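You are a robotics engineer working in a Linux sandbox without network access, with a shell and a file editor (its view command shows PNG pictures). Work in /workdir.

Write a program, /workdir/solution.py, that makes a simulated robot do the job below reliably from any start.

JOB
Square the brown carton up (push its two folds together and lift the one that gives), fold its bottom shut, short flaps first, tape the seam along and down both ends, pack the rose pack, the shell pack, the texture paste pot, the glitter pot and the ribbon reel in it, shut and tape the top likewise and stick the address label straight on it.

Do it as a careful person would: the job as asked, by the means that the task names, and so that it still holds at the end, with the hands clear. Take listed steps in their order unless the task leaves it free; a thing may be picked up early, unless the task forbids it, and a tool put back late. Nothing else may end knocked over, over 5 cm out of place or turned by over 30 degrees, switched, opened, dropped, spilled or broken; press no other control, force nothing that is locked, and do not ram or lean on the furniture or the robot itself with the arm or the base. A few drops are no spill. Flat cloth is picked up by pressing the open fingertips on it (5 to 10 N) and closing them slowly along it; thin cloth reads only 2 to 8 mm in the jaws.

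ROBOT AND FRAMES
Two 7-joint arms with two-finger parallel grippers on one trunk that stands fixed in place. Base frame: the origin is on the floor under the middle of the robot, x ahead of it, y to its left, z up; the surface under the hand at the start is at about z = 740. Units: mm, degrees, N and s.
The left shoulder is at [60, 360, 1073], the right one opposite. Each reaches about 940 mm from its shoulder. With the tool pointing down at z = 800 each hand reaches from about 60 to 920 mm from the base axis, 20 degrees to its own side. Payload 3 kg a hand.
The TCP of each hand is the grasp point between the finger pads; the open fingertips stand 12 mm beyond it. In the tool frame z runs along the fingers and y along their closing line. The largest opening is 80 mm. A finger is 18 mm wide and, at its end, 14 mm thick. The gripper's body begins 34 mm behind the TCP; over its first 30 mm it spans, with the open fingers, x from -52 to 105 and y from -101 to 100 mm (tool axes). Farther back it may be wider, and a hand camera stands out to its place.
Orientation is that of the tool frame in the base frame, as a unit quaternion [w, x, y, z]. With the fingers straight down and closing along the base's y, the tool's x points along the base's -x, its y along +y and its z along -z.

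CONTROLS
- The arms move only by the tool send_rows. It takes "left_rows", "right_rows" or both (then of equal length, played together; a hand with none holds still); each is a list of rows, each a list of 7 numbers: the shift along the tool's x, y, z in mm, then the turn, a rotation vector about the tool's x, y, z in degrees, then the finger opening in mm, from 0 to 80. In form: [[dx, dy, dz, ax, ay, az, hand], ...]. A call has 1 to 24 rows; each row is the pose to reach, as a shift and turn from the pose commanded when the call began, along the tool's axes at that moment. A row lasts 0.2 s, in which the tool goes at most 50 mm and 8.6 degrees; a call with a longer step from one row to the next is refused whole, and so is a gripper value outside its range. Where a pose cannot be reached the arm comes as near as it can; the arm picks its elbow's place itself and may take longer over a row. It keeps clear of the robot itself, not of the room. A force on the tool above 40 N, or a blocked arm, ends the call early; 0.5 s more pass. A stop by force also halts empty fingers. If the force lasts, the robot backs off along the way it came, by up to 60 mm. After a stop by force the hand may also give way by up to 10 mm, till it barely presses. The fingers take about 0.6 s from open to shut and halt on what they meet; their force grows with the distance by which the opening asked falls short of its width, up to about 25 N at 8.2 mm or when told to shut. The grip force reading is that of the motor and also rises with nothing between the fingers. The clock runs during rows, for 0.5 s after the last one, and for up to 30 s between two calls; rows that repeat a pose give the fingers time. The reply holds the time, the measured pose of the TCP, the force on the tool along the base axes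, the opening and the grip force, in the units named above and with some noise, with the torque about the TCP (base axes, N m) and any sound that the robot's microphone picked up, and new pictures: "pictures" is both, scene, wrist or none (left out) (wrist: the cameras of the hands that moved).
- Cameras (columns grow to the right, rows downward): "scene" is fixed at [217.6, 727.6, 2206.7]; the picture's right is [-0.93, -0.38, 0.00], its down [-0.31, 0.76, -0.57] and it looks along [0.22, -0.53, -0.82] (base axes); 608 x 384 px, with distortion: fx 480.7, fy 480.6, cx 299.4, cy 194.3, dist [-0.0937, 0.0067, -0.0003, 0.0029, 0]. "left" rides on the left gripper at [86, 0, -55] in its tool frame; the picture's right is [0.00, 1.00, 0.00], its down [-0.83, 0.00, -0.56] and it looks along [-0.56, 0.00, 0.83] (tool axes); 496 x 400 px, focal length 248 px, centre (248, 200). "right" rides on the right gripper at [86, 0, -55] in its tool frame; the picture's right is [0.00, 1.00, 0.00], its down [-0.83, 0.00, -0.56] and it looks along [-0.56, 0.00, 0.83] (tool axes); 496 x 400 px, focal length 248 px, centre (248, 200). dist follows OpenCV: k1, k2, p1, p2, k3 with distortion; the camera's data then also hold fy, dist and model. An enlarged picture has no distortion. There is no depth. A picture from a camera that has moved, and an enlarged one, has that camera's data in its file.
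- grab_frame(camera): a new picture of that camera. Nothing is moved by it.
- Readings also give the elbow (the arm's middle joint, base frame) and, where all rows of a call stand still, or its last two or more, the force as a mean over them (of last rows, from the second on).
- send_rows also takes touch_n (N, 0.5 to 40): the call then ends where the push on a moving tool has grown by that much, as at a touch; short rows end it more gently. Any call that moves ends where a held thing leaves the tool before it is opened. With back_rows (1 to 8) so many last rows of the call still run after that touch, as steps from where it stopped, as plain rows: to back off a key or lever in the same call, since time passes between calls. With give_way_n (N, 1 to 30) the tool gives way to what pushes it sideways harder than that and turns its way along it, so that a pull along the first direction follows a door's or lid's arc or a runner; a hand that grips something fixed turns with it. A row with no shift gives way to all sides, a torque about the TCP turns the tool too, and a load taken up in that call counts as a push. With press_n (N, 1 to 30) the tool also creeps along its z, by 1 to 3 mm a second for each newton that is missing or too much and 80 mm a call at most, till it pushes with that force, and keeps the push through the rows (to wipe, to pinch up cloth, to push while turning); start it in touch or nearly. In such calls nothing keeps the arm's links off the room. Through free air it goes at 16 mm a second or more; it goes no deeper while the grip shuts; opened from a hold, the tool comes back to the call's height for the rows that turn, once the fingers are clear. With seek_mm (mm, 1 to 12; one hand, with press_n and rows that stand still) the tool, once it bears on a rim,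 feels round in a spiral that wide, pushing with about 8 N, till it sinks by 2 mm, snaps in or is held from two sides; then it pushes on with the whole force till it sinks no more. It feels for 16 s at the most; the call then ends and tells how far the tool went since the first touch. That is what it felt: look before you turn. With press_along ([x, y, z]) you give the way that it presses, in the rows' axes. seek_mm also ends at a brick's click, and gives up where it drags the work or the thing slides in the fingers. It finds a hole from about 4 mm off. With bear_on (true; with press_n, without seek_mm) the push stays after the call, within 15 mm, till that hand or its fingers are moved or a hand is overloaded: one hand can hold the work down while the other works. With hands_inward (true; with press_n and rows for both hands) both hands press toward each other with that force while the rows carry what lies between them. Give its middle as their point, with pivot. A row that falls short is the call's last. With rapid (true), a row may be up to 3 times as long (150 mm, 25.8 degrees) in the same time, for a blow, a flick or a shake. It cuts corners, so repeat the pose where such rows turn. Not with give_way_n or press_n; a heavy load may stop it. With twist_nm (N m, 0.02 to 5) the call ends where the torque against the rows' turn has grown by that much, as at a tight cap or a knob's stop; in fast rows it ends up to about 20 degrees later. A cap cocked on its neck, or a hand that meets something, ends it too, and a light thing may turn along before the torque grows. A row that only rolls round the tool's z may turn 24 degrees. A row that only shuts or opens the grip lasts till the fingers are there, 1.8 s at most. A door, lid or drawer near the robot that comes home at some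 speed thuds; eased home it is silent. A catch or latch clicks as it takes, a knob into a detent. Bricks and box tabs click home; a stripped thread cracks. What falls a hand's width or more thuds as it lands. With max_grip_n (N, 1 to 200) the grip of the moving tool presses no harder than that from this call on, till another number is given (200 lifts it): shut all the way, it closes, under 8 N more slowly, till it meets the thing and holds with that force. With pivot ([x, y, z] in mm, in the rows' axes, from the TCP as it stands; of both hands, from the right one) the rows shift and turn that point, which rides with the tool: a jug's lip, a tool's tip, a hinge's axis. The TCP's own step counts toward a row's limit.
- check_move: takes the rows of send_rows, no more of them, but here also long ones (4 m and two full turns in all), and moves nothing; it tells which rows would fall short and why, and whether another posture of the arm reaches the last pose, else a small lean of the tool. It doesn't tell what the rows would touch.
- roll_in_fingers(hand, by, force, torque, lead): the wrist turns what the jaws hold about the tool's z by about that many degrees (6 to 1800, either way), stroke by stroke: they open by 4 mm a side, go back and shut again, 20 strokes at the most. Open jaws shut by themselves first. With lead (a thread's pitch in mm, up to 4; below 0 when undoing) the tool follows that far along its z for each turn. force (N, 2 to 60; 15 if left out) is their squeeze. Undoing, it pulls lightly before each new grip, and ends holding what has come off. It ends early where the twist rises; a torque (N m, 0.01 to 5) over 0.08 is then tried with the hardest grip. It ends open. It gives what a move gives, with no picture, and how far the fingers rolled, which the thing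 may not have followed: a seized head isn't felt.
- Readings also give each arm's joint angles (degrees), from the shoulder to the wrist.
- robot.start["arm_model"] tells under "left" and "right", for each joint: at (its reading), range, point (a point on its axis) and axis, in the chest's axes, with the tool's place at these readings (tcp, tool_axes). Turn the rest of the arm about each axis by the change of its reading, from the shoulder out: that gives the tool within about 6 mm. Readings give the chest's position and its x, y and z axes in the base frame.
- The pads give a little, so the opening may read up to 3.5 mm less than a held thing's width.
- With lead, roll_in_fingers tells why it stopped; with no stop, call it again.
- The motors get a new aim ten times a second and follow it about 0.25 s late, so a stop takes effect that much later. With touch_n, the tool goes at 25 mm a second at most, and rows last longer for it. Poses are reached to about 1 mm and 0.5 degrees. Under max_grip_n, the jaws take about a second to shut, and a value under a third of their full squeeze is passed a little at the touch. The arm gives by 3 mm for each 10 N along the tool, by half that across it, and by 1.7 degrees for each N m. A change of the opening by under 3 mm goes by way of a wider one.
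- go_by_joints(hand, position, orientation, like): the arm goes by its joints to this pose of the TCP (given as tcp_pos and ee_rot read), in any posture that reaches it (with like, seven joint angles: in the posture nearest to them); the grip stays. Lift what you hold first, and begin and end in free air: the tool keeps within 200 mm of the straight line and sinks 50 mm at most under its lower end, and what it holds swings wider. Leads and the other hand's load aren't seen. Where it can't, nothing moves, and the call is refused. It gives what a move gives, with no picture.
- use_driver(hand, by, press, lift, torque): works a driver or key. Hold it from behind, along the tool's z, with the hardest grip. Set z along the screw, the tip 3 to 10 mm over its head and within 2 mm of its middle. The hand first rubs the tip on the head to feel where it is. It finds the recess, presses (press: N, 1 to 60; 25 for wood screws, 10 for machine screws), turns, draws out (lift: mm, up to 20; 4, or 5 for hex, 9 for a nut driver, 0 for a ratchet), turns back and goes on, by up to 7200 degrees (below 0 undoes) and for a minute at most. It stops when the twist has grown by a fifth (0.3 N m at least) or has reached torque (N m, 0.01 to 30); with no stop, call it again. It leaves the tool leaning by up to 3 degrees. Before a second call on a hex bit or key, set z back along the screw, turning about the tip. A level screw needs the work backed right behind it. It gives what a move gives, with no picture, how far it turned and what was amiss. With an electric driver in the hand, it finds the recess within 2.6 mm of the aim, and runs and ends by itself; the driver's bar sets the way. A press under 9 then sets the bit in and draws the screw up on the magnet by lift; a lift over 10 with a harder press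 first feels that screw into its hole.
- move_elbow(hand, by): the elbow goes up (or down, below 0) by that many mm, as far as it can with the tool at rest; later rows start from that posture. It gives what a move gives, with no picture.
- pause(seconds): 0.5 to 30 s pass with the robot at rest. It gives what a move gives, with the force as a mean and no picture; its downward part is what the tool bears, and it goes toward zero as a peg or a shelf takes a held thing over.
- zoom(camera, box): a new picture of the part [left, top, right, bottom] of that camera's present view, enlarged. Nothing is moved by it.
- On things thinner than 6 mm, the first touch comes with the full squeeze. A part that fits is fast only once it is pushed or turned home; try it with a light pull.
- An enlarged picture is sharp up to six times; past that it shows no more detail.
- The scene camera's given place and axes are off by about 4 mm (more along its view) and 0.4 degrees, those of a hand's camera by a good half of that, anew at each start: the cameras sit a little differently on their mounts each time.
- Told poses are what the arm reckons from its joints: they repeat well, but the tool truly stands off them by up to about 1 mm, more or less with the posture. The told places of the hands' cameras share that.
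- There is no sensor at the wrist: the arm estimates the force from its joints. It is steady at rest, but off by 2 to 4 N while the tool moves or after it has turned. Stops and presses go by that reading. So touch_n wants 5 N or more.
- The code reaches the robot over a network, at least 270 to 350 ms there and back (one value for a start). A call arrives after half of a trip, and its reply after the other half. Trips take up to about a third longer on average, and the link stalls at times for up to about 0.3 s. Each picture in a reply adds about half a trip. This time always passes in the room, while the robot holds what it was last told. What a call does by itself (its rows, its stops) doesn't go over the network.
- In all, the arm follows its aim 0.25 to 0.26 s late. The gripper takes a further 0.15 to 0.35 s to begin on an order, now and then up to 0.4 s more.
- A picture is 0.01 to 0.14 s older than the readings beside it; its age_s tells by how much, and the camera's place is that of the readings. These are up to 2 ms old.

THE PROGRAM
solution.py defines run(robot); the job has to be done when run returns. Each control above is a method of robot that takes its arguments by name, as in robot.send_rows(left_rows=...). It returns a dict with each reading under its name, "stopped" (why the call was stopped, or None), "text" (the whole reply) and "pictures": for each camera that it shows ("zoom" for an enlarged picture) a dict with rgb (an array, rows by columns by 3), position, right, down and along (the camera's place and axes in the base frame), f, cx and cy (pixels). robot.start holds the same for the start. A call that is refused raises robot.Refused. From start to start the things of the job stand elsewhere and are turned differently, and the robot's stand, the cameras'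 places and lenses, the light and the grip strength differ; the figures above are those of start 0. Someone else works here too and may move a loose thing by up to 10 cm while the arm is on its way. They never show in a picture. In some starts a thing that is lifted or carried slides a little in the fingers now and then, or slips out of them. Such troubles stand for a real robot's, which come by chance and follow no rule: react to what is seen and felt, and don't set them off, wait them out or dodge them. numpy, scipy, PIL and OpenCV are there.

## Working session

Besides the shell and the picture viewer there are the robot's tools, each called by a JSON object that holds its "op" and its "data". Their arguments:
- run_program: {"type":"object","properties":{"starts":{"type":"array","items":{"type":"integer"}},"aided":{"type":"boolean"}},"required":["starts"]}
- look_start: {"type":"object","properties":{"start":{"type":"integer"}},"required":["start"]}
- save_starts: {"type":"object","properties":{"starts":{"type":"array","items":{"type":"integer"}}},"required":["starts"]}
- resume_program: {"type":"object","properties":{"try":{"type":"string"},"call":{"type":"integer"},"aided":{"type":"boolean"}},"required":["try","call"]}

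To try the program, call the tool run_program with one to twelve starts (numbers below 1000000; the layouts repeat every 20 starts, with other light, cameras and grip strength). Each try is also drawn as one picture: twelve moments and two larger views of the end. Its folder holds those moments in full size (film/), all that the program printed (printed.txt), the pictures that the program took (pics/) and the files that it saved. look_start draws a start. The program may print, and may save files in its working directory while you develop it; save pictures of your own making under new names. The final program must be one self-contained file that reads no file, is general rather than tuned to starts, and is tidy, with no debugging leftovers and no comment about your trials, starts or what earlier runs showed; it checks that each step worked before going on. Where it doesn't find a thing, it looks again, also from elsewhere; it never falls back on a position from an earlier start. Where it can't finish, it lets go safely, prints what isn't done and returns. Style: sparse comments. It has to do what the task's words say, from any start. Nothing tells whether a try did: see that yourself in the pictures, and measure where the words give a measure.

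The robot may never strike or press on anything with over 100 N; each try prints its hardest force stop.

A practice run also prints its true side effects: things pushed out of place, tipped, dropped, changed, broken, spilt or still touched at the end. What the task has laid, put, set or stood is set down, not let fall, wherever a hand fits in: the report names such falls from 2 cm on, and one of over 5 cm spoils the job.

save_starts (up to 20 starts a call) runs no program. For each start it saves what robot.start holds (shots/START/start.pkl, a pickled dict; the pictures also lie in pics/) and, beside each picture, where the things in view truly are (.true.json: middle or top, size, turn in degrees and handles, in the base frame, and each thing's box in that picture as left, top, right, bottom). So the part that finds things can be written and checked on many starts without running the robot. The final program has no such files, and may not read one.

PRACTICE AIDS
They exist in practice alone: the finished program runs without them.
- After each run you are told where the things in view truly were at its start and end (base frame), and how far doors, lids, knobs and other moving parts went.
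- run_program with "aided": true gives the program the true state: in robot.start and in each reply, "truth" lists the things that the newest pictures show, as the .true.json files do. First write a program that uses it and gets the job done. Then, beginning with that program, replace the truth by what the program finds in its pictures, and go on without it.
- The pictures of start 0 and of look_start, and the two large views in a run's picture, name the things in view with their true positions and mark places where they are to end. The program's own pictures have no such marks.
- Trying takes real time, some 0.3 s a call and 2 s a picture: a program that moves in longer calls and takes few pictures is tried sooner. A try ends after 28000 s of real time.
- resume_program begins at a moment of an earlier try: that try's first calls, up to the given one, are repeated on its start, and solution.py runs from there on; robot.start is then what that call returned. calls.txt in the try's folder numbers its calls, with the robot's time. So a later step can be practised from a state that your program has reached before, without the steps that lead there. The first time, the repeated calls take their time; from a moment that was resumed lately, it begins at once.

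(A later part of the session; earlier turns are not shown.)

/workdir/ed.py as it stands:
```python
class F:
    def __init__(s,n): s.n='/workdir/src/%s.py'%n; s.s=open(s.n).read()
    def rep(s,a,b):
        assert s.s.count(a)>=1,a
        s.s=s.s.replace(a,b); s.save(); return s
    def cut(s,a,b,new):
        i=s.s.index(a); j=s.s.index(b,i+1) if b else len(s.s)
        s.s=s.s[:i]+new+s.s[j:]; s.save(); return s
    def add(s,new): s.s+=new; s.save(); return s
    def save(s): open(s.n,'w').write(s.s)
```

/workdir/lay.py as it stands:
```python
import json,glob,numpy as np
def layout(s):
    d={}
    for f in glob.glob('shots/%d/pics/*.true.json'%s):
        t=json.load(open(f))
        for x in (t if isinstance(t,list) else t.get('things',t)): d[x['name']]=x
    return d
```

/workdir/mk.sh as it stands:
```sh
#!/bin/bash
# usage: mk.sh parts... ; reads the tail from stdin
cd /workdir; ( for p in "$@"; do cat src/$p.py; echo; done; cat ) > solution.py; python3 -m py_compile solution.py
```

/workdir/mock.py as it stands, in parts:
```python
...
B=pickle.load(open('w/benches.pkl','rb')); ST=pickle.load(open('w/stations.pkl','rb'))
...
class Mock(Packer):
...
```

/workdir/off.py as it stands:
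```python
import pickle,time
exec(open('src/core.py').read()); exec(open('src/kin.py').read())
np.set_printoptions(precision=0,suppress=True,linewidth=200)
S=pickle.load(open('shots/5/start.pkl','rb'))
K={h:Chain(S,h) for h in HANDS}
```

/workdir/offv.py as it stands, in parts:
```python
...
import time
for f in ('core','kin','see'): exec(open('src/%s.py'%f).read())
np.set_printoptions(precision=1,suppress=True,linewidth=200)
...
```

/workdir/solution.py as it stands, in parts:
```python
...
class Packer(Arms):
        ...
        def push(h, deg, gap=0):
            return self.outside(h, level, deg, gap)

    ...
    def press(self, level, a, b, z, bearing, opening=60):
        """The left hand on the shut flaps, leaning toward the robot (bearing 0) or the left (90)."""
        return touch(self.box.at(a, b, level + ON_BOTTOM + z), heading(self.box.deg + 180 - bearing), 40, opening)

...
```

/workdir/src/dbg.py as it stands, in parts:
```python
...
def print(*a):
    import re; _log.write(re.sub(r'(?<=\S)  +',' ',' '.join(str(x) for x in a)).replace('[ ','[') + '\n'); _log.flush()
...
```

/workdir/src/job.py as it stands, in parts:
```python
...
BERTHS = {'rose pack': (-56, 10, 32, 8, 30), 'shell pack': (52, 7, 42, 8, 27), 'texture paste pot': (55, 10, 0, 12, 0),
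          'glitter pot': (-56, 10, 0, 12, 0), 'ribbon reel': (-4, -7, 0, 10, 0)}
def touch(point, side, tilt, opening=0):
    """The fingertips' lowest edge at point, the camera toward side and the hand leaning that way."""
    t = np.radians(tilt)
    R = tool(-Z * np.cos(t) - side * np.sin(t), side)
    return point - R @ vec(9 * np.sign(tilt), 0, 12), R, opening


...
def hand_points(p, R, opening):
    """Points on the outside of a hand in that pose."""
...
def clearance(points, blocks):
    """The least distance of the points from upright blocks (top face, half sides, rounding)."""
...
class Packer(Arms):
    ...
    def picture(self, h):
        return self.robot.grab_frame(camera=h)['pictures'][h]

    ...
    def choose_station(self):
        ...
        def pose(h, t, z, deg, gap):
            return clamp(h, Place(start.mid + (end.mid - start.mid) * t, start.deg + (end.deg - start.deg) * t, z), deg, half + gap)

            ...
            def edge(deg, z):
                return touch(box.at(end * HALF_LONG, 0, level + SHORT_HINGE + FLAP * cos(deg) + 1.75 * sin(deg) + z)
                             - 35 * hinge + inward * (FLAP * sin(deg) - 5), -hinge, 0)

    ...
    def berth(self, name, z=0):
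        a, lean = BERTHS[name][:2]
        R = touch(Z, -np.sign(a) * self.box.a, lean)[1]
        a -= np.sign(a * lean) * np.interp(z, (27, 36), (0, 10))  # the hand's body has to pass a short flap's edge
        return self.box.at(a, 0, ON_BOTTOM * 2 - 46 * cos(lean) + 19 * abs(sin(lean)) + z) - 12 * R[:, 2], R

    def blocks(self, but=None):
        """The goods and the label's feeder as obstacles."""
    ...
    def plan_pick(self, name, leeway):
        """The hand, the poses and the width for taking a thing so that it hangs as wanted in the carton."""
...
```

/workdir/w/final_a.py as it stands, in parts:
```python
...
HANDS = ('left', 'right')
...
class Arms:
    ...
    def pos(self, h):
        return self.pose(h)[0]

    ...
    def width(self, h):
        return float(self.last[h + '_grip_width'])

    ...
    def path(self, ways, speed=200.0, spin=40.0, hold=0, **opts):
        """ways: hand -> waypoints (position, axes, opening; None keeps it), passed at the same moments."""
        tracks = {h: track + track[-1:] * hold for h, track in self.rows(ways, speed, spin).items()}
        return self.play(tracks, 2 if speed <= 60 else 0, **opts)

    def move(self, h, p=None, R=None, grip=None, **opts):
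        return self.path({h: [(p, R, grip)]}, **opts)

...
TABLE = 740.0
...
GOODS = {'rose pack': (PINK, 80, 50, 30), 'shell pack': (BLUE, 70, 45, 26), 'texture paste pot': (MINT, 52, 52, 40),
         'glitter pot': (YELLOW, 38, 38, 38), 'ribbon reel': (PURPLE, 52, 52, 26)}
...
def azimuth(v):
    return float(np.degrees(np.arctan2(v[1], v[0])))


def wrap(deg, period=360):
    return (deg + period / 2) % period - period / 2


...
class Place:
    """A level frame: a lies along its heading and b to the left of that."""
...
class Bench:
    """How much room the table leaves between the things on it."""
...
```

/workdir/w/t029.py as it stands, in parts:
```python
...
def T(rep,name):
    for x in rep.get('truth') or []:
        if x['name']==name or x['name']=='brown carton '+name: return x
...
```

```bash
cd /workdir && grep grab runs/088_start315/calls.txt | awk '$1>215&&$1<360{printf "%s ",$1}'; sed -n '244,252p' runs/088_start315/calls.txt | tr '\n' ';'; cat > w/hang.py <<'E'
def run(robot):
    A=Spy(robot); A.step='x'
    h=min(HANDS,key=A.width); A.picture(h); p,R=A.pose(h); print(h,p,R.round(2),A.width(h),A.last[h+'_grip_force'])
    for x in A.rep['truth']:
        if x['name'] in('rose pack','brown carton right wall','brown carton left wall','brown carton right top flap','brown carton left top flap'): print(x['name'],x['centre'],x['tilt'],x['yaw'],x['foot_top_z'],R.T@(x['centre']-p))
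E
./mk.sh core kin see job dbg spy < w/hang.py
```

```text
223 227 232 248 252 257 274 278 281 296 298 309 317 325 340 344 353 244 592.1 s send_rows;245 594.0 s send_rows;246 595.0 s send_rows;247 597.2 s send_rows;248 597.5 s grab_frame;249 599.3 s send_rows;250 602.0 s send_rows;251 604.7 s send_rows;252 605.0 s grab_frame;
```

{"op": "resume_program", "data": {"try": "088_start315", "call": 241, "aided": true}}

```text
start 315: the program crashed; ended at 585 s after 1 calls; force stops 1, the hardest at 40 N; side effects: ck paste is still touched; picture: runs/089_start315/film.png
truly, at the start (base frame, mm): rose pack middle [358.0, 129.0, 761.0], turned -74.0 degrees; brown carton inside top [563.0, -240.0, 813.0], turned 174.0 degrees; shell pack middle [392.0, 14.0, 759.0], turned -74.0 degrees; texture paste pot middle [439.0, 174.0, 766.0], turned -74.0 degrees; glitter pot middle [461.0, 97.0, 765.0], turned -74.0 degrees; ribbon reel middle [484.0, 20.0, 759.0], turned -74.0 degrees; address label middle [643.0, 65.0, 815.0], turned -110.0 degrees; brown carton back wall middle [419.0, -269.0, 751.0], turned to 178.0 degrees (shut 90.0, open 0.0); brown carton back top flap middle [410.0, -355.0, 751.0], turned to 0.0 degrees (shut 90.0, open 0.0); brown carton back bottom flap middle [429.0, -184.0, 751.0], turned to 0.0 degrees (shut 90.0, open 0.0); brown carton left wall middle [588.0, -288.0, 748.0], turned to 2.0 degrees (shut 90.0, open 0.0); brown carton right bottom flap middle [398.0, -184.0, 744.0], turned to -0.0 degrees (shut 90.0, open 0.0); brown carton front top flap middle [549.0, -370.0, 742.0], turned to 0.0 degrees (shut 90.0, open 0.0); brown carton front bottom flap middle [568.0, -199.0, 742.0], turned to 0.0 degrees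 (shut 90.0, open 0.0); brown carton left top flap middle [579.0, -370.0, 748.0], turned to 0.0 degrees (shut 90.0, open 0.0); brown carton left bottom flap middle [597.0, -206.0, 748.0], turned to 0.0 degrees (shut 90.0, open 0.0)
truly, at the end (base frame, mm): brown carton middle [556.0, -317.0, 792.0], turned -169.0 degrees; rose pack middle [476.0, -262.0, 789.0], turned -167.0 degrees; brown carton inside top [542.0, -246.0, 748.0], turned -169.0 degrees; shell pack middle [595.0, -236.0, 760.0], turned -168.0 degrees; texture paste pot middle [586.0, -238.0, 841.0], turned -122.0 degrees; glitter pot middle [461.0, 97.0, 765.0], turned -74.0 degrees; ribbon reel middle [484.0, 20.0, 759.0], turned -74.0 degrees; address label middle [643.0, 65.0, 815.0], turned -110.0 degrees; brown carton left top flap middle [639.0, -227.0, 875.0], turned to 0.0 degrees (shut 90.0, open 0.0); brown carton left wall middle [639.0, -227.0, 792.0], turned to 88.1 degrees (shut 90.0, open 0.0); brown carton front top flap middle [561.0, -343.0, 866.0], turned to -48.9 degrees (shut 90.0, open 0.0); brown carton back wall middle [523.0, -177.0, 792.0], turned to 91.9 degrees (shut 90.0, open 0.0); brown carton back top flap middle [518.0, -150.0, 866.0], turned to -49.9 degrees (shut 90.0, open 0.0); brown carton left bottom flap middle [605.0, -235.0, 746.0], turned to 89.8 degrees (shut 90.0, open 0.0); brown carton front bottom flap middle [549.0, -282.0, 742.0], turned to 90.1 degrees (shut 90.0, open 0.0); brown carton back bottom flap middle [530.0, -212.0, 742.0], turned to 90.1 degrees (shut 90.0, open 0.0)
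truly, parts that move: brown carton back wall turns from 90 (shut) to 0 (open) degrees: 178 at the start, 45 to 178 on the way, 91.9 at the end; brown carton back top flap turns from 90 (shut) to 0 (open) degrees: 0 at the start, -98.2 to 2.6 on the way, -49.9 at the end; brown carton back bottom flap turns from 90 (shut) to 0 (open) degrees: 0 at the start, -1.5 to 90.3 on the way, 90.1 at the end; brown carton left wall turns from 90 (shut) to 0 (open) degrees: 2 at the start, 2 to 135 on the way, 88.1 at the end; brown carton right bottom flap turns from 90 (shut) to 0 (open) degrees: -0 at the start, -0 to 113.2 on the way, 89.8 at the end; brown carton front top flap turns from 90 (shut) to 0 (open) degrees: 0 at the start, -96.3 to 4.2 on the way, -48.9 at the end; brown carton front bottom flap turns from 90 (shut) to 0 (open) degrees: 0 at the start, -0.8 to 90.3 on the way, 90.1 at the end; brown carton left top flap turns from 90 (shut) to 0 (open) degrees: 0 at the start, 0 to 0 on the way, 0 at the end
Traceback (most recent call last):
  File "solution.py", line 1558, in run
    if x['name'] in('rose pack','brown carton right wall','brown carton left wall','brown carton right top flap','brown carton left top flap'): print(x['name'],x['centre'],x['tilt'],x['yaw'],x['foot_top_z'],R.T@(x['centre']-p))
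                                                                                                                                                                            ~^^^^^^^^
KeyError: 'tilt'
```

```bash
cd /workdir && d=runs/$(ls runs | tail -1); echo $d; cat $d/log.txt $d/printed.txt | cut -c1-220
```

```text
runs/089_start315
  p1 right 
right [582.4 -238.7 859.7] [[-1. -0.2 0.2]
 [-0.2 1. 0. ]
 [-0.2 -0. -1. ]] 50.8 16.2
rose pack [476.0, -262.0, 789.0] 57 -167.0 [747.0, 831.0] [119.6 -0.8 50.7]
Traceback (most recent call last):
  File "solution.py", line 1558, in run
    if x['name'] in('rose pack','brown carton right wall','brown carton left wall','brown carton right top flap','brown carton left top flap'): print(x['name'],x['centre'],x['tilt'],x['yaw'],x['foot_top_z'],R.T@(x['centr
                                                                                                                                                                            ~^^^^^^^^
KeyError: 'tilt'
```

```bash
cd /workdir && sed -n '178,202p' runs/088_start315/calls.txt | sed 's/ s send_rows//' | tr '\n' ';'; sed -i "s/in('rose pack',.*top flap'): print/=='rose pack': print/" w/hang.py; ./mk.sh core kin see job dbg spy < w/hang.py
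```

```text
178 445.6 s grab_frame;179 449.1;180 451.6;181 457.4 s go_by_joints;182 459.0;183 459.4 s grab_frame;184 462.0;185 463.9;186 464.9;187 466.8;188 468.7;189 471.2;190 473.6;191 477.0;192 479.4;193 482.0;194 484.1;195 485.9;196 487.3;197 488.4;198 493.3 s go_by_joints;199 494.5;200 494.8 s grab_frame;201 496.6;202 499.2;
```

```bash
cd /workdir && cat > w/hang.py <<'E'
def run(robot):
    A=Spy(robot); A.step='x'; h=min(HANDS,key=A.width); A.grip[h]=0
    def say():
        A.picture(h); p,R=A.pose(h); print(h,p,A.width(h),A.last[h+'_grip_force'])
        for x in A.rep['truth']:
            if x['name']=='rose pack': print(x['centre'],x['tilt'],x['foot_top_z'],R.T@(x['centre']-p))
            if x['name']=='brown carton inside': print(x)
    p,R=A.pose(h); A.box=Place((0,0),azimuth(R[:,0]),TABLE); A.box=Place(p-A.berth('rose pack',190)[0],A.box.deg,TABLE); print(A.box.mid,A.box.deg)
    say(); A.move(h,*A.berth('rose pack',45),speed=100); say()
    A.path({h:[A.berth('rose pack',z) for z in (36,27,-8,-8)]},touch_n=26); say()
    A.move(h,grip=A.width(h)+9,hold=3); say()
    A.move(h,*A.berth('rose pack',190)); say()
E
./mk.sh core kin see job dbg spy < w/hang.py
```

```text
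(no output)
```

{"op": "resume_program", "data": {"try": "088_start315", "call": 191, "aided": true}}

```text
start 315: the program ran to its end; ended at 488 s after 9 calls; force stops 1, the hardest at 40 N; side effects: none; picture: runs/090_start315/film.png
truly, at the start (base frame, mm): rose pack middle [358.0, 129.0, 761.0], turned -74.0 degrees; brown carton inside top [563.0, -240.0, 813.0], turned 174.0 degrees; shell pack middle [392.0, 14.0, 759.0], turned -74.0 degrees; texture paste pot middle [439.0, 174.0, 766.0], turned -74.0 degrees; glitter pot middle [461.0, 97.0, 765.0], turned -74.0 degrees; ribbon reel middle [484.0, 20.0, 759.0], turned -74.0 degrees; address label middle [643.0, 65.0, 815.0], turned -110.0 degrees; brown carton back wall middle [419.0, -269.0, 751.0], turned to 178.0 degrees (shut 90.0, open 0.0); brown carton back top flap middle [410.0, -355.0, 751.0], turned to 0.0 degrees (shut 90.0, open 0.0); brown carton back bottom flap middle [429.0, -184.0, 751.0], turned to 0.0 degrees (shut 90.0, open 0.0); brown carton left wall middle [588.0, -288.0, 748.0], turned to 2.0 degrees (shut 90.0, open 0.0); brown carton right bottom flap middle [398.0, -184.0, 744.0], turned to -0.0 degrees (shut 90.0, open 0.0); brown carton front top flap middle [549.0, -370.0, 742.0], turned to 0.0 degrees (shut 90.0, open 0.0); brown carton front bottom flap middle [568.0, -199.0, 742.0], turned to 0.0 degrees (shut 90.0, open 0.0); brown carton left top flap middle [579.0, -370.0, 748.0], turned to 0.0 degrees (shut 90.0, open 0.0); brown carton left bottom flap middle [597.0, -206.0, 748.0], turned to 0.0 degrees (shut 90.0, open 0.0)
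truly, at the end (base frame, mm): brown carton middle [556.0, -316.0, 792.0], turned -169.0 degrees; rose pack middle [477.0, -261.0, 789.0], turned -167.0 degrees; brown carton inside top [542.0, -246.0, 748.0], turned -169.0 degrees; shell pack middle [392.0, 14.0, 759.0], turned -74.0 degrees; texture paste pot middle [439.0, 174.0, 766.0], turned -74.0 degrees; glitter pot middle [461.0, 97.0, 765.0], turned -74.0 degrees; ribbon reel middle [484.0, 20.0, 759.0], turned -74.0 degrees; address label middle [643.0, 65.0, 815.0], turned -110.0 degrees; brown carton right top flap middle [440.0, -266.0, 875.0], turned to 0.5 degrees (shut 90.0, open 0.0); brown carton front top flap middle [561.0, -343.0, 867.0], turned to -48.9 degrees (shut 90.0, open 0.0); brown carton back top flap middle [518.0, -150.0, 866.0], turned to -49.9 degrees (shut 90.0, open 0.0); brown carton left top flap middle [639.0, -226.0, 875.0], turned to 0.0 degrees (shut 90.0, open 0.0); brown carton right wall middle [440.0, -266.0, 792.0], turned to 88.1 degrees (shut 90.0, open 0.0); brown carton back wall middle [523.0, -176.0, 792.0], turned to 91.9 degrees (shut 90.0, open 0.0); brown carton left wall middle [639.0, -226.0, 792.0], turned to 88.1 degrees (shut 90.0, open 0.0); brown carton right bottom flap middle [475.0, -258.0, 746.0], turned to 89.8 degrees (shut 90.0, open 0.0)
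truly, parts that move: brown carton back wall turns from 90 (shut) to 0 (open) degrees: 178 at the start, 45 to 178 on the way, 91.9 at the end; brown carton back top flap turns from 90 (shut) to 0 (open) degrees: 0 at the start, -98.2 to 2.6 on the way, -49.9 at the end; brown carton back bottom flap turns from 90 (shut) to 0 (open) degrees: 0 at the start, -1.5 to 90.3 on the way, 90.1 at the end; brown carton left wall turns from 90 (shut) to 0 (open) degrees: 2 at the start, 2 to 135 on the way, 88.1 at the end; brown carton right bottom flap turns from 90 (shut) to 0 (open) degrees: -0 at the start, -0 to 113.2 on the way, 89.8 at the end; brown carton front top flap turns from 90 (shut) to 0 (open) degrees: 0 at the start, -96.3 to 4.2 on the way, -48.9 at the end; brown carton front bottom flap turns from 90 (shut) to 0 (open) degrees: 0 at the start, -0.8 to 90.3 on the way, 90.1 at the end; brown carton left top flap turns from 90 (shut) to 0 (open) degrees: 0 at the start, 0 to 0 on the way, 0 at the end
```

```bash
cd /workdir && d=runs/$(ls runs | tail -1); echo $d; cat $d/log.txt $d/printed.txt | sed 's/##.*//' | cut -c1-170
```

```text
runs/090_start315
[538.5 -248.1 740. ] 11.658790535172798
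  p1 right say
right [495.5 -257. 1004.5] 48.5 14.0
[491.0, -257.0, 953.0] 65 [911.0, 996.0] [4.7 -0.7 51.5]
{'name': 'brown carton inside', 'top': [542.0, -246.0, 748.0], 'size': [188.0, 128.0], 'yaw': -169.0}
  . 2 t480 | r [496 -256 859] F[0 2 0] w48.5 
  p2 right say
    moved rose pack [491. -257. 953.] -> [491. -257. 808.] -170.0 65 [766.0, 851.0]
right [496.3 -255.9 859.2] 48.5 14.5
[491.0, -257.0, 808.0] 65 [766.0, 851.0] [3.5 -0. 51.4]
{'name': 'brown carton inside', 'top': [542.0, -246.0, 748.0], 'size': [188.0, 128.0], 'yaw': -169.0}
  . 4 t483 | r [488 -258 836] F[-3 0 2] w48.5 
  p3 right say
    moved rose pack [491. -257. 808.] -> [483. -260. 790.] -170.0 65 [747.0, 832.0]
right [488.2 -258.3 836.3] 48.5 14.4
[483.0, -260.0, 790.0] 65 [747.0, 832.0] [2.6 0.6 46.5]
{'name': 'brown carton inside', 'top': [542.0, -246.0, 748.0], 'size': [188.0, 128.0], 'yaw': -169.0}
  . 6 t485 | r [487 -259 836] F[-2 0 1] w57.4 
  p4 right say
    moved rose pack [483. -260. 790.] -> [477. -261. 789.] -167.0 55 [747.0, 830.0]
right [487. -259. 835.8] 57.4 0.1
[477.0, -261.0, 789.0] 55 [747.0, 830.0] [-2. -0. 47.9]
{'name': 'brown carton inside', 'top': [542.0, -246.0, 748.0], 'size': [188.0, 128.0], 'yaw': -169.0}
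  . 8 t488 | r [494 -257 1004] F[-1 -1 0] w57.4 
  p5 right say
right [493.8 -257.1 1004.4] 57.4 0.1
[477.0, -261.0, 789.0] 55 [747.0, 830.0] [18.8 0.6 215.3]
{'name': 'brown carton inside', 'top': [542.0, -246.0, 748.0], 'size': [188.0, 128.0], 'yaw': -169.0}
```

```bash
cd /workdir && cp src/job.py w/job_a.py && python3 - <<'E'
from ed import F
j=F('job')
j.rep("""    def berth(self, name, z=0):
        a, lean = BERTHS[name][:2]
        R = touch(Z, -np.sign(a) * self.box.a, lean)[1]
""","""    def berth(self, name, z=0, inward=0):
        a, lean = BERTHS[name][:2]
        R = touch(Z, -np.sign(a) * self.box.a, lean)[1]
""")
j.rep("""        a -= np.sign(a * lean) * np.interp(z, (27, 36), (0, 10))  # the hand's body has to pass a short flap's edge
""","""        passing = np.interp(z, (27, 36), (0, 10))  # the hand's body has to pass a short flap's edge
        a -= np.sign(a * lean) * max(inward, passing)
""")
j.rep("""            return [(deg, lean - tilt, sway, depth, offset, width, abs(sway) - tilt / 2)
                    for deg in (0, 180) for tilt in np.linspace(hang, lean, 4) for sway in (0, -4, 4, -8, 8)]
""","""            return [(deg, lean - tilt, sway, depth, off, width, abs(sway) - tilt / 2) for deg in (0, 180)
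                    for tilt, off in np.linspace((hang, offset), (lean, offset - 16), 4) for sway in (0, -4, 4, -8, 8)]
""")
j.rep("""    def stow(self, h, name):
""","""    def lay_down(self, h, name):
        \"\"\"A pack that meets the floor early hangs too steeply: it is stood farther in and tipped over its lower edge.\"\"\"
        z = self.pos(h)[2] - self.berth(name)[0][2]
        if z > 7:
            inward, self.grip[h] = min(1.7 * z, 36), 0
            arc = (z + 5, 0), (z + 5, inward), (z, inward), (0.75 * z, inward / 2), (max(z - 22, 0), 0)
            with suppress(Bumped):
                self.path({h: [self.berth(name, *w) for w in arc]}, speed=20, hold=1)

    def stow(self, h, name):
""")
j.rep("""touch_n=13 if name.endswith('pot') else 26):
            self.move(h, hold=3)
""","""touch_n=13 if name.endswith('pot') else 26):
            if name.endswith('pack'):
                self.lay_down(h, name)
            self.move(h, grip=width + 9, hold=3)
""")
E
cat > w/hang.py <<'E'
def run(robot):
    A=Spy(robot); A.step='x'; h=min(HANDS,key=A.width); A.grip[h]=0
    def say():
        A.picture(h); p,R=A.pose(h); print(h,p,A.width(h),A.last[h+'_grip_force'])
        for x in A.rep['truth']:
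            if x['name']=='rose pack': print(x['centre'],x['tilt'],x['foot_top_z'],R.T@(x['centre']-p))
    p,R=A.pose(h); A.box=Place((0,0),azimuth(R[:,0]),TABLE); A.box=Place(p-A.berth('rose pack',190)[0],A.box.deg,TABLE); print(A.box.mid,A.box.deg)
    A.taken_at[h]=p,R
    old=A.lay_down
    def ld(*a): say(); old(*a); say()
    A.lay_down=ld
    A.stow(h,'rose pack'); say()
E
./mk.sh core kin see job dbg spy < w/hang.py; cat mock.py | tail -25
```

```text
        return o.get('touch_n',99)<10
    def jump(s,h,p,R,like):
        s.jumps.append('%s %s %.0f'%(h[0],s.who(),np.abs(like-s.joints(h)).max())); s.put(h,p,R,like)
        sp=s.chain[h].inverse(p,R,like[None],3)[1][0]
        if sp<5: s.low[h[0]+' J '+s.who()]=round(sp)
    def shot(s,h): return None
    def find(s,name): return s.things[name]
find_box=lambda shot,near,*a: near
gun_in_hand=lambda *a:(0,0)
is_taped=lambda *a: True
def go(n):
    global find_gun,find_flat,find_label
    A=Mock(); b=A.bench=Bench.__new__(Bench); b.__dict__=B[n]
    G=pickle.load(open('w/guns.pkl','rb'))[n]; A.gun=Place(*G[0],TABLE); A.box=Place(*G[1],TABLE)
    find_gun=lambda *a:A.gun
    A.things={k:Place(v[0],wrap(v[1],180),v[0][2]) for k,v in ST[n]['tops'].items() if v}
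    A.station=A.choose_station(); A.box=A.choose_bed()
    it=iter([A.things.get(LABEL),None]); find_label=lambda shot,near,w: next(it,Place(near,A.box.deg,near[2]))
    A.park('left'); A.peer('right',A.box.at(z=400))
    for name,f,*a in A.steps()[2:]:
        if name.startswith('pack') or f==A.label and LABEL not in A.things: continue
        f(*a)
    A.clear_hands()
    print(n,A.station.mid[:2],A.low,len(A.jumps))
    return A
```

{"op": "resume_program", "data": {"try": "088_start315", "call": 191, "aided": true}}

```text
start 315: the program ran to its end; ended at 488 s after 5 calls; force stops 0; side effects: ck flowers was dropped, not set down; rose pack was let fall 17 cm into its place; picture: runs/091_start315/film.png
truly, at the start (base frame, mm): rose pack middle [358.0, 129.0, 761.0], turned -74.0 degrees; brown carton inside top [563.0, -240.0, 813.0], turned 174.0 degrees; shell pack middle [392.0, 14.0, 759.0], turned -74.0 degrees; texture paste pot middle [439.0, 174.0, 766.0], turned -74.0 degrees; glitter pot middle [461.0, 97.0, 765.0], turned -74.0 degrees; ribbon reel middle [484.0, 20.0, 759.0], turned -74.0 degrees; address label middle [643.0, 65.0, 815.0], turned -110.0 degrees; brown carton back wall middle [419.0, -269.0, 751.0], turned to 178.0 degrees (shut 90.0, open 0.0); brown carton back top flap middle [410.0, -355.0, 751.0], turned to 0.0 degrees (shut 90.0, open 0.0); brown carton back bottom flap middle [429.0, -184.0, 751.0], turned to 0.0 degrees (shut 90.0, open 0.0); brown carton left wall middle [588.0, -288.0, 748.0], turned to 2.0 degrees (shut 90.0, open 0.0); brown carton right bottom flap middle [398.0, -184.0, 744.0], turned to -0.0 degrees (shut 90.0, open 0.0); brown carton front top flap middle [549.0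, -370.0, 742.0], turned to 0.0 degrees (shut 90.0, open 0.0); brown carton front bottom flap middle [568.0, -199.0, 742.0], turned to 0.0 degrees (shut 90.0, open 0.0); brown carton left top flap middle [579.0, -370.0, 748.0], turned to 0.0 degrees (shut 90.0, open 0.0); brown carton left bottom flap middle [597.0, -206.0, 748.0], turned to 0.0 degrees (shut 90.0, open 0.0)
truly, at the end (base frame, mm): brown carton middle [556.0, -316.0, 792.0], turned -169.0 degrees; rose pack middle [567.0, -261.0, 762.0], turned 6.0 degrees; brown carton inside top [542.0, -246.0, 748.0], turned -169.0 degrees; shell pack middle [392.0, 14.0, 759.0], turned -74.0 degrees; texture paste pot middle [439.0, 174.0, 766.0], turned -74.0 degrees; glitter pot middle [461.0, 97.0, 765.0], turned -74.0 degrees; ribbon reel middle [484.0, 20.0, 759.0], turned -74.0 degrees; address label middle [643.0, 65.0, 815.0], turned -110.0 degrees; brown carton right top flap middle [440.0, -267.0, 875.0], turned to 0.5 degrees (shut 90.0, open 0.0); brown carton front top flap middle [561.0, -343.0, 866.0], turned to -48.9 degrees (shut 90.0, open 0.0); brown carton back top flap middle [518.0, -150.0, 866.0], turned to -49.9 degrees (shut 90.0, open 0.0); brown carton left top flap middle [639.0, -226.0, 875.0], turned to 0.0 degrees (shut 90.0, open 0.0); brown carton right wall middle [440.0, -266.0, 792.0], turned to 88.1 degrees (shut 90.0, open 0.0); brown carton back wall middle [523.0, -176.0, 792.0], turned to 91.9 degrees (shut 90.0, open 0.0); brown carton left wall middle [639.0, -226.0, 792.0], turned to 88.1 degrees (shut 90.0, open 0.0); brown carton right bottom flap middle [475.0, -258.0, 746.0], turned to 89.8 degrees (shut 90.0, open 0.0)
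truly, parts that move: brown carton back wall turns from 90 (shut) to 0 (open) degrees: 178 at the start, 91.9 to 178 on the way, 91.9 at the end; brown carton back top flap turns from 90 (shut) to 0 (open) degrees: 0 at the start, -88.9 to 0 on the way, -49.9 at the end; brown carton back bottom flap turns from 90 (shut) to 0 (open) degrees: 0 at the start, 0 to 90.1 on the way, 90.1 at the end; brown carton left wall turns from 90 (shut) to 0 (open) degrees: 2 at the start, 2 to 88.1 on the way, 88.1 at the end; brown carton right bottom flap turns from 90 (shut) to 0 (open) degrees: -0 at the start, -0 to 89.8 on the way, 89.8 at the end; brown carton front top flap turns from 90 (shut) to 0 (open) degrees: 0 at the start, -85.7 to 0 on the way, -48.9 at the end; brown carton front bottom flap turns from 90 (shut) to 0 (open) degrees: 0 at the start, 0 to 90.2 on the way, 90.2 at the end; brown carton left top flap turns from 90 (shut) to 0 (open) degrees: 0 at the start, 0 to 0 on the way, 0 at the end
```

```bash
cd /workdir && d=runs/$(ls runs | tail -1); echo $d; cat $d/log.txt $d/printed.txt | sed 's/##.*//' | cut -c1-170
```

```text
runs/091_start315
[538.3 -248.7 740. ] 11.552267521714624
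  . 1 t478 stow:1257 | r [496 -257 1004] F[-2 2 -1] w2.0 
  . 2 t481 stow:1258 | r [495 -256 859] F[0 2 2] w0.0 
  . 3 t485 stow:1261 | r [487 -257 813] F[-1 0 20] w9.9 
  . 4 t487 stow:1266 | r [495 -257 1004] F[-1 -1 -3] w9.9 
  p1 right say
right [495.2 -257.3 1003.8] 9.9 0.1
[567.0, -261.0, 762.0] 176 [744.0, 780.0] [109.7 18.2 226.4]
```

```bash
cd /workdir && sed -i "s/p-A.berth('rose pack',190)/p-A.berth('rose pack',45)/; s/^    A.stow(h,'rose pack'); say()/    mv=A.move; n=[0]\n    def move(*a,**k):\n        n[0]+=1\n        if n[0]>2: return mv(*a,**k)\n    A.move=move; A.stow(h,'rose pack'); say()/" w/hang.py && ./mk.sh core kin see job dbg spy < w/hang.py
```

```text
(no output)
```

{"op": "resume_program", "data": {"try": "088_start315", "call": 192, "aided": true}}

```text
start 315: the program ran to its end; ended at 496 s after 8 calls; force stops 0; side effects: none; picture: runs/092_start315/film.png
truly, at the start (base frame, mm): rose pack middle [358.0, 129.0, 761.0], turned -74.0 degrees; brown carton inside top [563.0, -240.0, 813.0], turned 174.0 degrees; shell pack middle [392.0, 14.0, 759.0], turned -74.0 degrees; texture paste pot middle [439.0, 174.0, 766.0], turned -74.0 degrees; glitter pot middle [461.0, 97.0, 765.0], turned -74.0 degrees; ribbon reel middle [484.0, 20.0, 759.0], turned -74.0 degrees; address label middle [643.0, 65.0, 815.0], turned -110.0 degrees; brown carton back wall middle [419.0, -269.0, 751.0], turned to 178.0 degrees (shut 90.0, open 0.0); brown carton back top flap middle [410.0, -355.0, 751.0], turned to 0.0 degrees (shut 90.0, open 0.0); brown carton back bottom flap middle [429.0, -184.0, 751.0], turned to 0.0 degrees (shut 90.0, open 0.0); brown carton left wall middle [588.0, -288.0, 748.0], turned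 to 2.0 degrees (shut 90.0, open 0.0); brown carton right bottom flap middle [398.0, -184.0, 744.0], turned to -0.0 degrees (shut 90.0, open 0.0); brown carton front top flap middle [549.0, -370.0, 742.0], turned to 0.0 degrees (shut 90.0, open 0.0); brown carton front bottom flap middle [568.0, -199.0, 742.0], turned to 0.0 degrees (shut 90.0, open 0.0); brown carton left top flap middle [579.0, -370.0, 748.0], turned to 0.0 degrees (shut 90.0, open 0.0); brown carton left bottom flap middle [597.0, -206.0, 748.0], turned to 0.0 degrees (shut 90.0, open 0.0)
truly, at the end (base frame, mm): brown carton middle [552.0, -317.0, 792.0], turned -169.0 degrees; rose pack middle [479.0, -259.0, 762.0], turned -166.0 degrees; brown carton inside top [538.0, -247.0, 748.0], turned -169.0 degrees; shell pack middle [392.0, 14.0, 759.0], turned -74.0 degrees; texture paste pot middle [439.0, 174.0, 766.0], turned -74.0 degrees; glitter pot middle [461.0, 97.0, 765.0], turned -74.0 degrees; ribbon reel middle [484.0, 20.0, 759.0], turned -74.0 degrees; address label middle [643.0, 65.0, 815.0], turned -110.0 degrees; brown carton right top flap middle [437.0, -266.0, 875.0], turned to 0.5 degrees (shut 90.0, open 0.0); brown carton front top flap middle [557.0, -344.0, 866.0], turned to -48.9 degrees (shut 90.0, open 0.0); brown carton back top flap middle [516.0, -150.0, 866.0], turned to -49.9 degrees (shut 90.0, open 0.0); brown carton left top flap middle [636.0, -228.0, 875.0], turned to -0.1 degrees (shut 90.0, open 0.0); brown carton right wall middle [436.0, -266.0, 792.0], turned to 88.1 degrees (shut 90.0, open 0.0); brown carton back wall middle [521.0, -177.0, 792.0], turned to 91.9 degrees (shut 90.0, open 0.0); brown carton left wall middle [636.0, -228.0, 792.0],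 turned to 88.1 degrees (shut 90.0, open 0.0); brown carton right bottom flap middle [471.0, -258.0, 745.0], turned to 89.7 degrees (shut 90.0, open 0.0)
truly, parts that move: brown carton back wall turns from 90 (shut) to 0 (open) degrees: 178 at the start, 91.9 to 178 on the way, 91.9 at the end; brown carton back top flap turns from 90 (shut) to 0 (open) degrees: 0 at the start, -65.4 to 0 on the way, -49.9 at the end; brown carton back bottom flap turns from 90 (shut) to 0 (open) degrees: 0 at the start, 0 to 90.1 on the way, 90 at the end; brown carton left wall turns from 90 (shut) to 0 (open) degrees: 2 at the start, 2 to 88.1 on the way, 88.1 at the end; brown carton right bottom flap turns from 90 (shut) to 0 (open) degrees: -0 at the start, -0 to 89.8 on the way, 89.7 at the end; brown carton front top flap turns from 90 (shut) to 0 (open) degrees: 0 at the start, -62.9 to 0 on the way, -48.9 at the end; brown carton front bottom flap turns from 90 (shut) to 0 (open) degrees: 0 at the start, 0 to 90.2 on the way, 90.1 at the end; brown carton left top flap turns from 90 (shut) to 0 (open) degrees: 0 at the start, -0.1 to 0 on the way, -0.1 at the end
```

```bash
cd /workdir && d=runs/$(ls runs | tail -1); echo $d; cat $d/log.txt $d/printed.txt | sed 's/##.*//' | cut -c1-170
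```

```text
runs/092_start315
[539.1 -246.5 740. ] 11.772842789411015
  . 1 t482 stow:1261 | r [487 -258 836] F[0 -2 4] w48.5 
  p1 right stow/ld/say
right [487.4 -258. 836.4] 48.5 14.3
[482.0, -260.0, 790.0] 64 [747.0, 833.0] [2.3 0.7 46.7]
  . 3 t488 stow/ld/lay_down:1254 | r [488 -256 825] F[-2 -2 24] w48.5 
  . 4 t490 stow/ld/lay_down:1254 | r [486 -257 823] F[-2 -2 27] w48.5 
  p2 right stow/ld/say
    moved rose pack [482. -260. 790.] -> [493. -256. 782.] -170.0 44 [743.0, 821.0]
right [486.5 -256.8 823. ] 48.5 14.1
[493.0, -256.0, 782.0] 44 [743.0, 821.0] [13.6 0.5 39.2]
  . 6 t493 stow:1264 | r [487 -257 826] F[-1 0 3] w57.4 
  . 7 t495 stow:1266 | r [495 -256 1004] F[1 -1 -2] w57.4 
  p3 right say
    moved rose pack [493. -256. 782.] -> [479. -259. 762.] -166.0 0 [747.0, 777.0]
right [495.3 -255.5 1004. ] 57.4 0.0
[479.0, -259.0, 762.0] 0 [747.0, 777.0] [25.2 0.5 241.3]
```

```bash
cd /workdir && python3 - <<'E'
from ed import F
j=F('job')
j.rep("min(1.7 * z, 36), 0","min(2 * z, 40), 0")
j.rep("(0.75 * z, inward / 2), (max(z - 22, 0), 0)","(z - 5, inward / 2), (z - 16, 0)")
j.rep("(-56, 10, 32, 8, 30), 'shell pack': (52, 7, 42, 8, 27)","(-56, 10, 32, 10, 30), 'shell pack': (52, 7, 42, 10, 27)")
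E
(cat mock.py; cat <<'E'
for n in range(20):
    A=Mock(); b=A.bench=Bench.__new__(Bench); b.__dict__=B[n]
    A.things={k:Place(v[0],wrap(v[1],180),v[0][2]) for k,v in ST[n]['tops'].items() if v}
    A.box=A.station=A.choose_station(); out=[]
    for name in GOODS:
        if name not in A.things: out.append('?'); continue
        try:
            h,poses,w=A.plan_pick(name,7); p,R=poses[2]
            out.append('%s %3.0f r%2.0f'%(h[0],np.degrees(np.arcsin(-R[2,0])),clearance(hand_points(p,R,w+14),A.blocks(name)) if len(A.things)>1 else 0))
        except Stuck as e: out.append(str(e))
        del A.things[name]
    print(n,' | '.join(out))
E
) | python3 -
```

```text
0 r -22 r11 | r -35 r 9 | r  10 r15 | r  10 r17 | r  -7 r23
1 r  -0 r 6 | l -35 r15 | r  10 r50 | r  10 r21 | l  -7 r90
2 r -22 r16 | r -35 r10 | l  10 r25 | r  10 r28 | r  -7 r39
3 r -22 r 6 | r -23 r13 | r  10 r30 | r  10 r42 | r  -7 r107
4 l -22 r16 | l -35 r12 | l  10 r30 | l  10 r23 | l  -7 r28
5 r -22 r16 | l -35 r13 | l  10 r30 | r  10 r25 | l  -7 r 0
6 r  -0 r11 | r   0 r 4 | r  10 r24 | r  10 r21 | r  -7 r69
7 l -22 r16 | l -35 r16 | l  10 r24 | l  10 r20 | r  -7 r 0
8 r -22 r 8 | r -12 r14 | r  10 r46 | r  10 r32 | r  -7 r107
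9 l -22 r16 | l -35 r12 | l  10 r32 | l  10 r25 | l  -7 r 0
10 r -22 r16 | r -35 r10 | r  10 r21 | r  10 r17 | r  -7 r31
11 l -22 r16 | l -35 r10 | l  10 r48 | l  10 r27 | r  -7 r36
12 l -22 r15 | l -35 r14 | l  10 r23 | l  10 r26 | r  -7 r57
13 r -15 r 4 | l -35 r14 | l  10 r30 | l  10 r25 | l  -7 r93
14 l -15 r 7 | l -35 r13 | l  10 r29 | l  10 r17 | l  -7 r177
15 r -22 r16 | r -35 r12 | r  10 r24 | r  10 r25 | r  -7 r28
16 r -22 r 8 | l -35 r14 | r  10 r39 | l  10 r27 | l  -7 r 0
17 r -22 r16 | r -35 r10 | l  10 r29 | l  10 r27 | r  -7 r26
18 r  -0 r 6 | r -12 r 9 | r  10 r52 | r  10 r33 | r  -7 r82
19 l -22 r 7 | l -35 r15 | r  10 r46 | l  10 r36 | l  -7 r 0
```

```bash
cd /workdir && cat > w/picks.py <<'E'
for n in (1,3,6,8,13,14,16,18,19):
    A=Mock(); b=A.bench=Bench.__new__(Bench); b.__dict__=B[n]
    A.things={k:Place(v[0],wrap(v[1],180),v[0][2]) for k,v in ST[n]['tops'].items() if v}
    A.box=A.station=A.choose_station(); out=[]
    for name in list(GOODS)[:2]:
        h,poses,w=A.plan_pick(name,7); p,R=poses[2]; T0=dict(A.things); r=[]
        for k in T0:
            if k!=name: A.things={k:T0[k]}; r.append((round(clearance(hand_points(p,R,w+14),A.blocks()),1),k[:7]))
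        A.things=T0
        out.append('%s %3.0f az%4.0f %.1f %s'%(h[0],np.degrees(np.arcsin(-R[2,0])),azimuth(R[:,0]),*min(r)))
        del A.things[name]
    print(n,' | '.join(out))
E
grep -n "job" mock.py | head -3; paste <( (sed "s#'src/%s.py'%f#('w/job_a.py' if f=='job' else 'src/%s.py'%f)#; s#src/job.py#w/job_a.py#" mock.py; cat w/picks.py) | python3 - ) <( cat mock.py w/picks.py | python3 - )
```

```text
2:exec(open('off.py').read()); exec(open('src/see.py').read()); exec(open('src/job.py').read())
1 r  -7 az -95 7.1 address | l -35 az -94 14.6 ribbon 	1 r  -0 az -94 6.4 address | l -35 az -94 14.6 ribbon 
3 r -22 az -73 6.7 address | r -23 az 109 14.7 glitter	3 r -22 az -73 6.3 address | r -23 az 109 12.7 glitter
6 r  -7 az -96 8.4 address | r   0 az -96 5.8 address	6 r  -0 az -95 11.4 address | r   0 az -96 3.8 address
8 r -22 az  74 7.7 texture | r -12 az-106 12.8 ribbon 	8 r -22 az  74 7.7 texture | r -12 az-106 14.2 ribbon 
13 r  -7 az -85 8.2 address | l -35 az -83 13.9 ribbon 	13 r -15 az -86 3.8 address | l -35 az -83 13.9 ribbon 
14 l -15 az  84 7.2 texture | l -35 az -95 13.9 ribbon 	14 l -15 az  84 6.8 texture | l -35 az -95 13.5 ribbon 
16 r -22 az  66 8.2 texture | l -35 az-117 14.0 ribbon 	16 r -22 az  66 8.2 texture | l -35 az-117 14.0 ribbon 
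18 r  -7 az -93 6.8 address | r  -0 az -92 12.9 ribbon 	18 r  -0 az -92 6.4 address | r -12 az  88 9.0 address
19 l -22 az 104 7.4 texture | l -35 az -75 14.6 ribbon 	19 l -22 az 104 7.4 texture | l -35 az -75 14.6 ribbon 
```

```bash
cd /workdir && python3 - <<'E'
from ed import F
j=F('job')
j.rep("""            return [(deg, lean - tilt, sway, depth, off, width, abs(sway) - tilt / 2) for deg in (0, 180)
                    for tilt, off in np.linspace((hang, offset), (lean, offset - 16), 4) for sway in (0, -4, 4, -8, 8)]
""","""            return [(deg, lean - tilt, sway, depth, off, width, abs(sway) - tilt / 2 + (off - best) / 3)
                    for deg in (0, 180) for tilt, best in np.linspace((hang, offset), (lean, offset - 16), 4)
                    for off in {best, offset} for sway in (0, -4, 4, -8, 8)]
""")
E
cat mock.py w/picks.py | python3 -; diff w/job_a.py src/job.py
```

```text
1 r  -0 az -94 6.4 address | l -35 az -94 14.6 ribbon 
3 r -22 az -73 6.3 address | r -23 az 109 12.7 glitter
6 r  -0 az -95 11.4 address | r   0 az -96 3.8 address
8 r -22 az  74 7.7 texture | r -12 az-106 14.2 ribbon 
13 r  -7 az -85 6.2 address | l -35 az -83 13.9 ribbon 
14 l -15 az  84 6.8 texture | l -35 az -95 13.5 ribbon 
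16 r -22 az  66 8.2 texture | l -35 az-117 14.0 ribbon 
18 r  -0 az -92 6.4 address | r -12 az  88 9.0 address
19 l -22 az 104 7.4 texture | l -35 az -75 14.6 ribbon 
15c15
< BERTHS = {'rose pack': (-56, 10, 32, 8, 30), 'shell pack': (52, 7, 42, 8, 27), 'texture paste pot': (55, 10, 0, 12, 0),
---
> BERTHS = {'rose pack': (-56, 10, 32, 10, 30), 'shell pack': (52, 7, 42, 10, 27), 'texture paste pot': (55, 10, 0, 12, 0),
536c536
<     def berth(self, name, z=0):
---
>     def berth(self, name, z=0, inward=0):
539c539,540
<         a -= np.sign(a * lean) * np.interp(z, (27, 36), (0, 10))  # the hand's body has to pass a short flap's edge
---
>         passing = np.interp(z, (27, 36), (0, 10))  # the hand's body has to pass a short flap's edge
>         a -= np.sign(a * lean) * max(inward, passing)
560,561c561,563
<             return [(deg, lean - tilt, sway, depth, offset, width, abs(sway) - tilt / 2)
<                     for deg in (0, 180) for tilt in np.linspace(hang, lean, 4) for sway in (0, -4, 4, -8, 8)]
---
>             return [(deg, lean - tilt, sway, depth, off, width, abs(sway) - tilt / 2 + (off - best) / 3)
>                     for deg in (0, 180) for tilt, best in np.linspace((hang, offset), (lean, offset - 16), 4)
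>                     for off in {best, offset} for sway in (0, -4, 4, -8, 8)]
628a631,639
>     def lay_down(self, h, name):
>         """A pack that meets the floor early hangs too steeply: it is stood farther in and tipped over its lower edge."""
>         z = self.pos(h)[2] - self.berth(name)[0][2]
>         if z > 7:
>             inward, self.grip[h] = min(2 * z, 40), 0
>             arc = (z + 5, 0), (z + 5, inward), (z, inward), (z - 5, inward / 2), (z - 16, 0)
>             with suppress(Bumped):
>                 self.path({h: [self.berth(name, *w) for w in arc]}, speed=20, hold=1)
> 
635c646,648
<             self.move(h, hold=3)
---
>             if name.endswith('pack'):
>                 self.lay_down(h, name)
>             self.move(h, grip=width + 9, hold=3)
```

```bash
cd /workdir && python3 - <<'E'
from ed import F
j=F('job')
j.cut("            return [(deg, lean - tilt, sway, depth, off,","        return [(deg, tilt, 0, depth, 0","""            slants = np.linspace((hang, depth, offset), (lean, depth - 2, offset - 16), 4)
            return [(deg, lean - tilt, sway, deep, off, width, abs(sway) - tilt / 2 + (off - best) / 3) for deg in (0, 180)
                    for tilt, deep, best in slants for off in {best, offset} for sway in (0, -4, 4, -8, 8)]
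""")
j.rep("""            self.path({'right': [edge(deg, z) for deg, z in ((8, -4.5), (16, -4), (30, -2), (45, -1.5), (60, -1), (75, -1), (90, -1), (108, -1))]}, speed=50, hold=1)
""","""            arc = (8, -4.5), (16, -4), (30, -2), (45, -1.5), (60, -1), (75, -1), (90, -1), (108, -1)
            self.path({'right': [edge(*w) for w in arc]}, speed=50, hold=1)
""")
j.rep("""        self.path({'left': [push('left', 60, 3), push('left', 40, 5), self.press(level, -30, 40, 75, 70, 80), self.press(level, -72, 12, 65, 40, 80)]}, speed=120)
""","""        self.path({'left': [push('left', 60, 3), push('left', 40, 5), self.press(level, -30, 40, 75, 70, 80),
                            self.press(level, -72, 12, 65, 40, 80)]}, speed=120)
""")
E
cat mock.py w/picks.py | python3 -; ./mk.sh core kin see job main </dev/null && cp solution.py w/final_b.py && tail -12 solution.py && grep -nc "truth\|pickle\|open(" solution.py
```

```text
1 r  -7 az -95 6.4 address | l -35 az -94 14.6 ribbon 
3 r -22 az -73 6.3 address | r -23 az 109 13.4 glitter
6 r  -0 az -95 11.4 address | r   0 az -96 5.8 address
8 r -22 az  74 7.7 texture | r -12 az-106 14.2 ribbon 
13 r  -7 az -85 7.5 address | l -35 az -83 13.9 ribbon 
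14 l -15 az  84 6.8 texture | l -35 az -95 13.5 ribbon 
16 r -22 az  66 8.2 texture | l -35 az-117 14.0 ribbon 
18 r  -0 az -92 8.3 address | r -12 az  88 9.0 address
19 l -22 az 104 7.4 texture | l -35 az -75 14.6 ribbon 

def run(robot):
    packer = Packer(robot)
    steps = packer.steps()
    for k, (_, step, *args) in enumerate(steps):
        try:
            step(*args)
        except Exception as why:
            print('Stopped: %s. Not done: %s.' % (why, ', '.join(name for name, *_ in steps[k:])))
            break
    packer.clear_hands()

0
```

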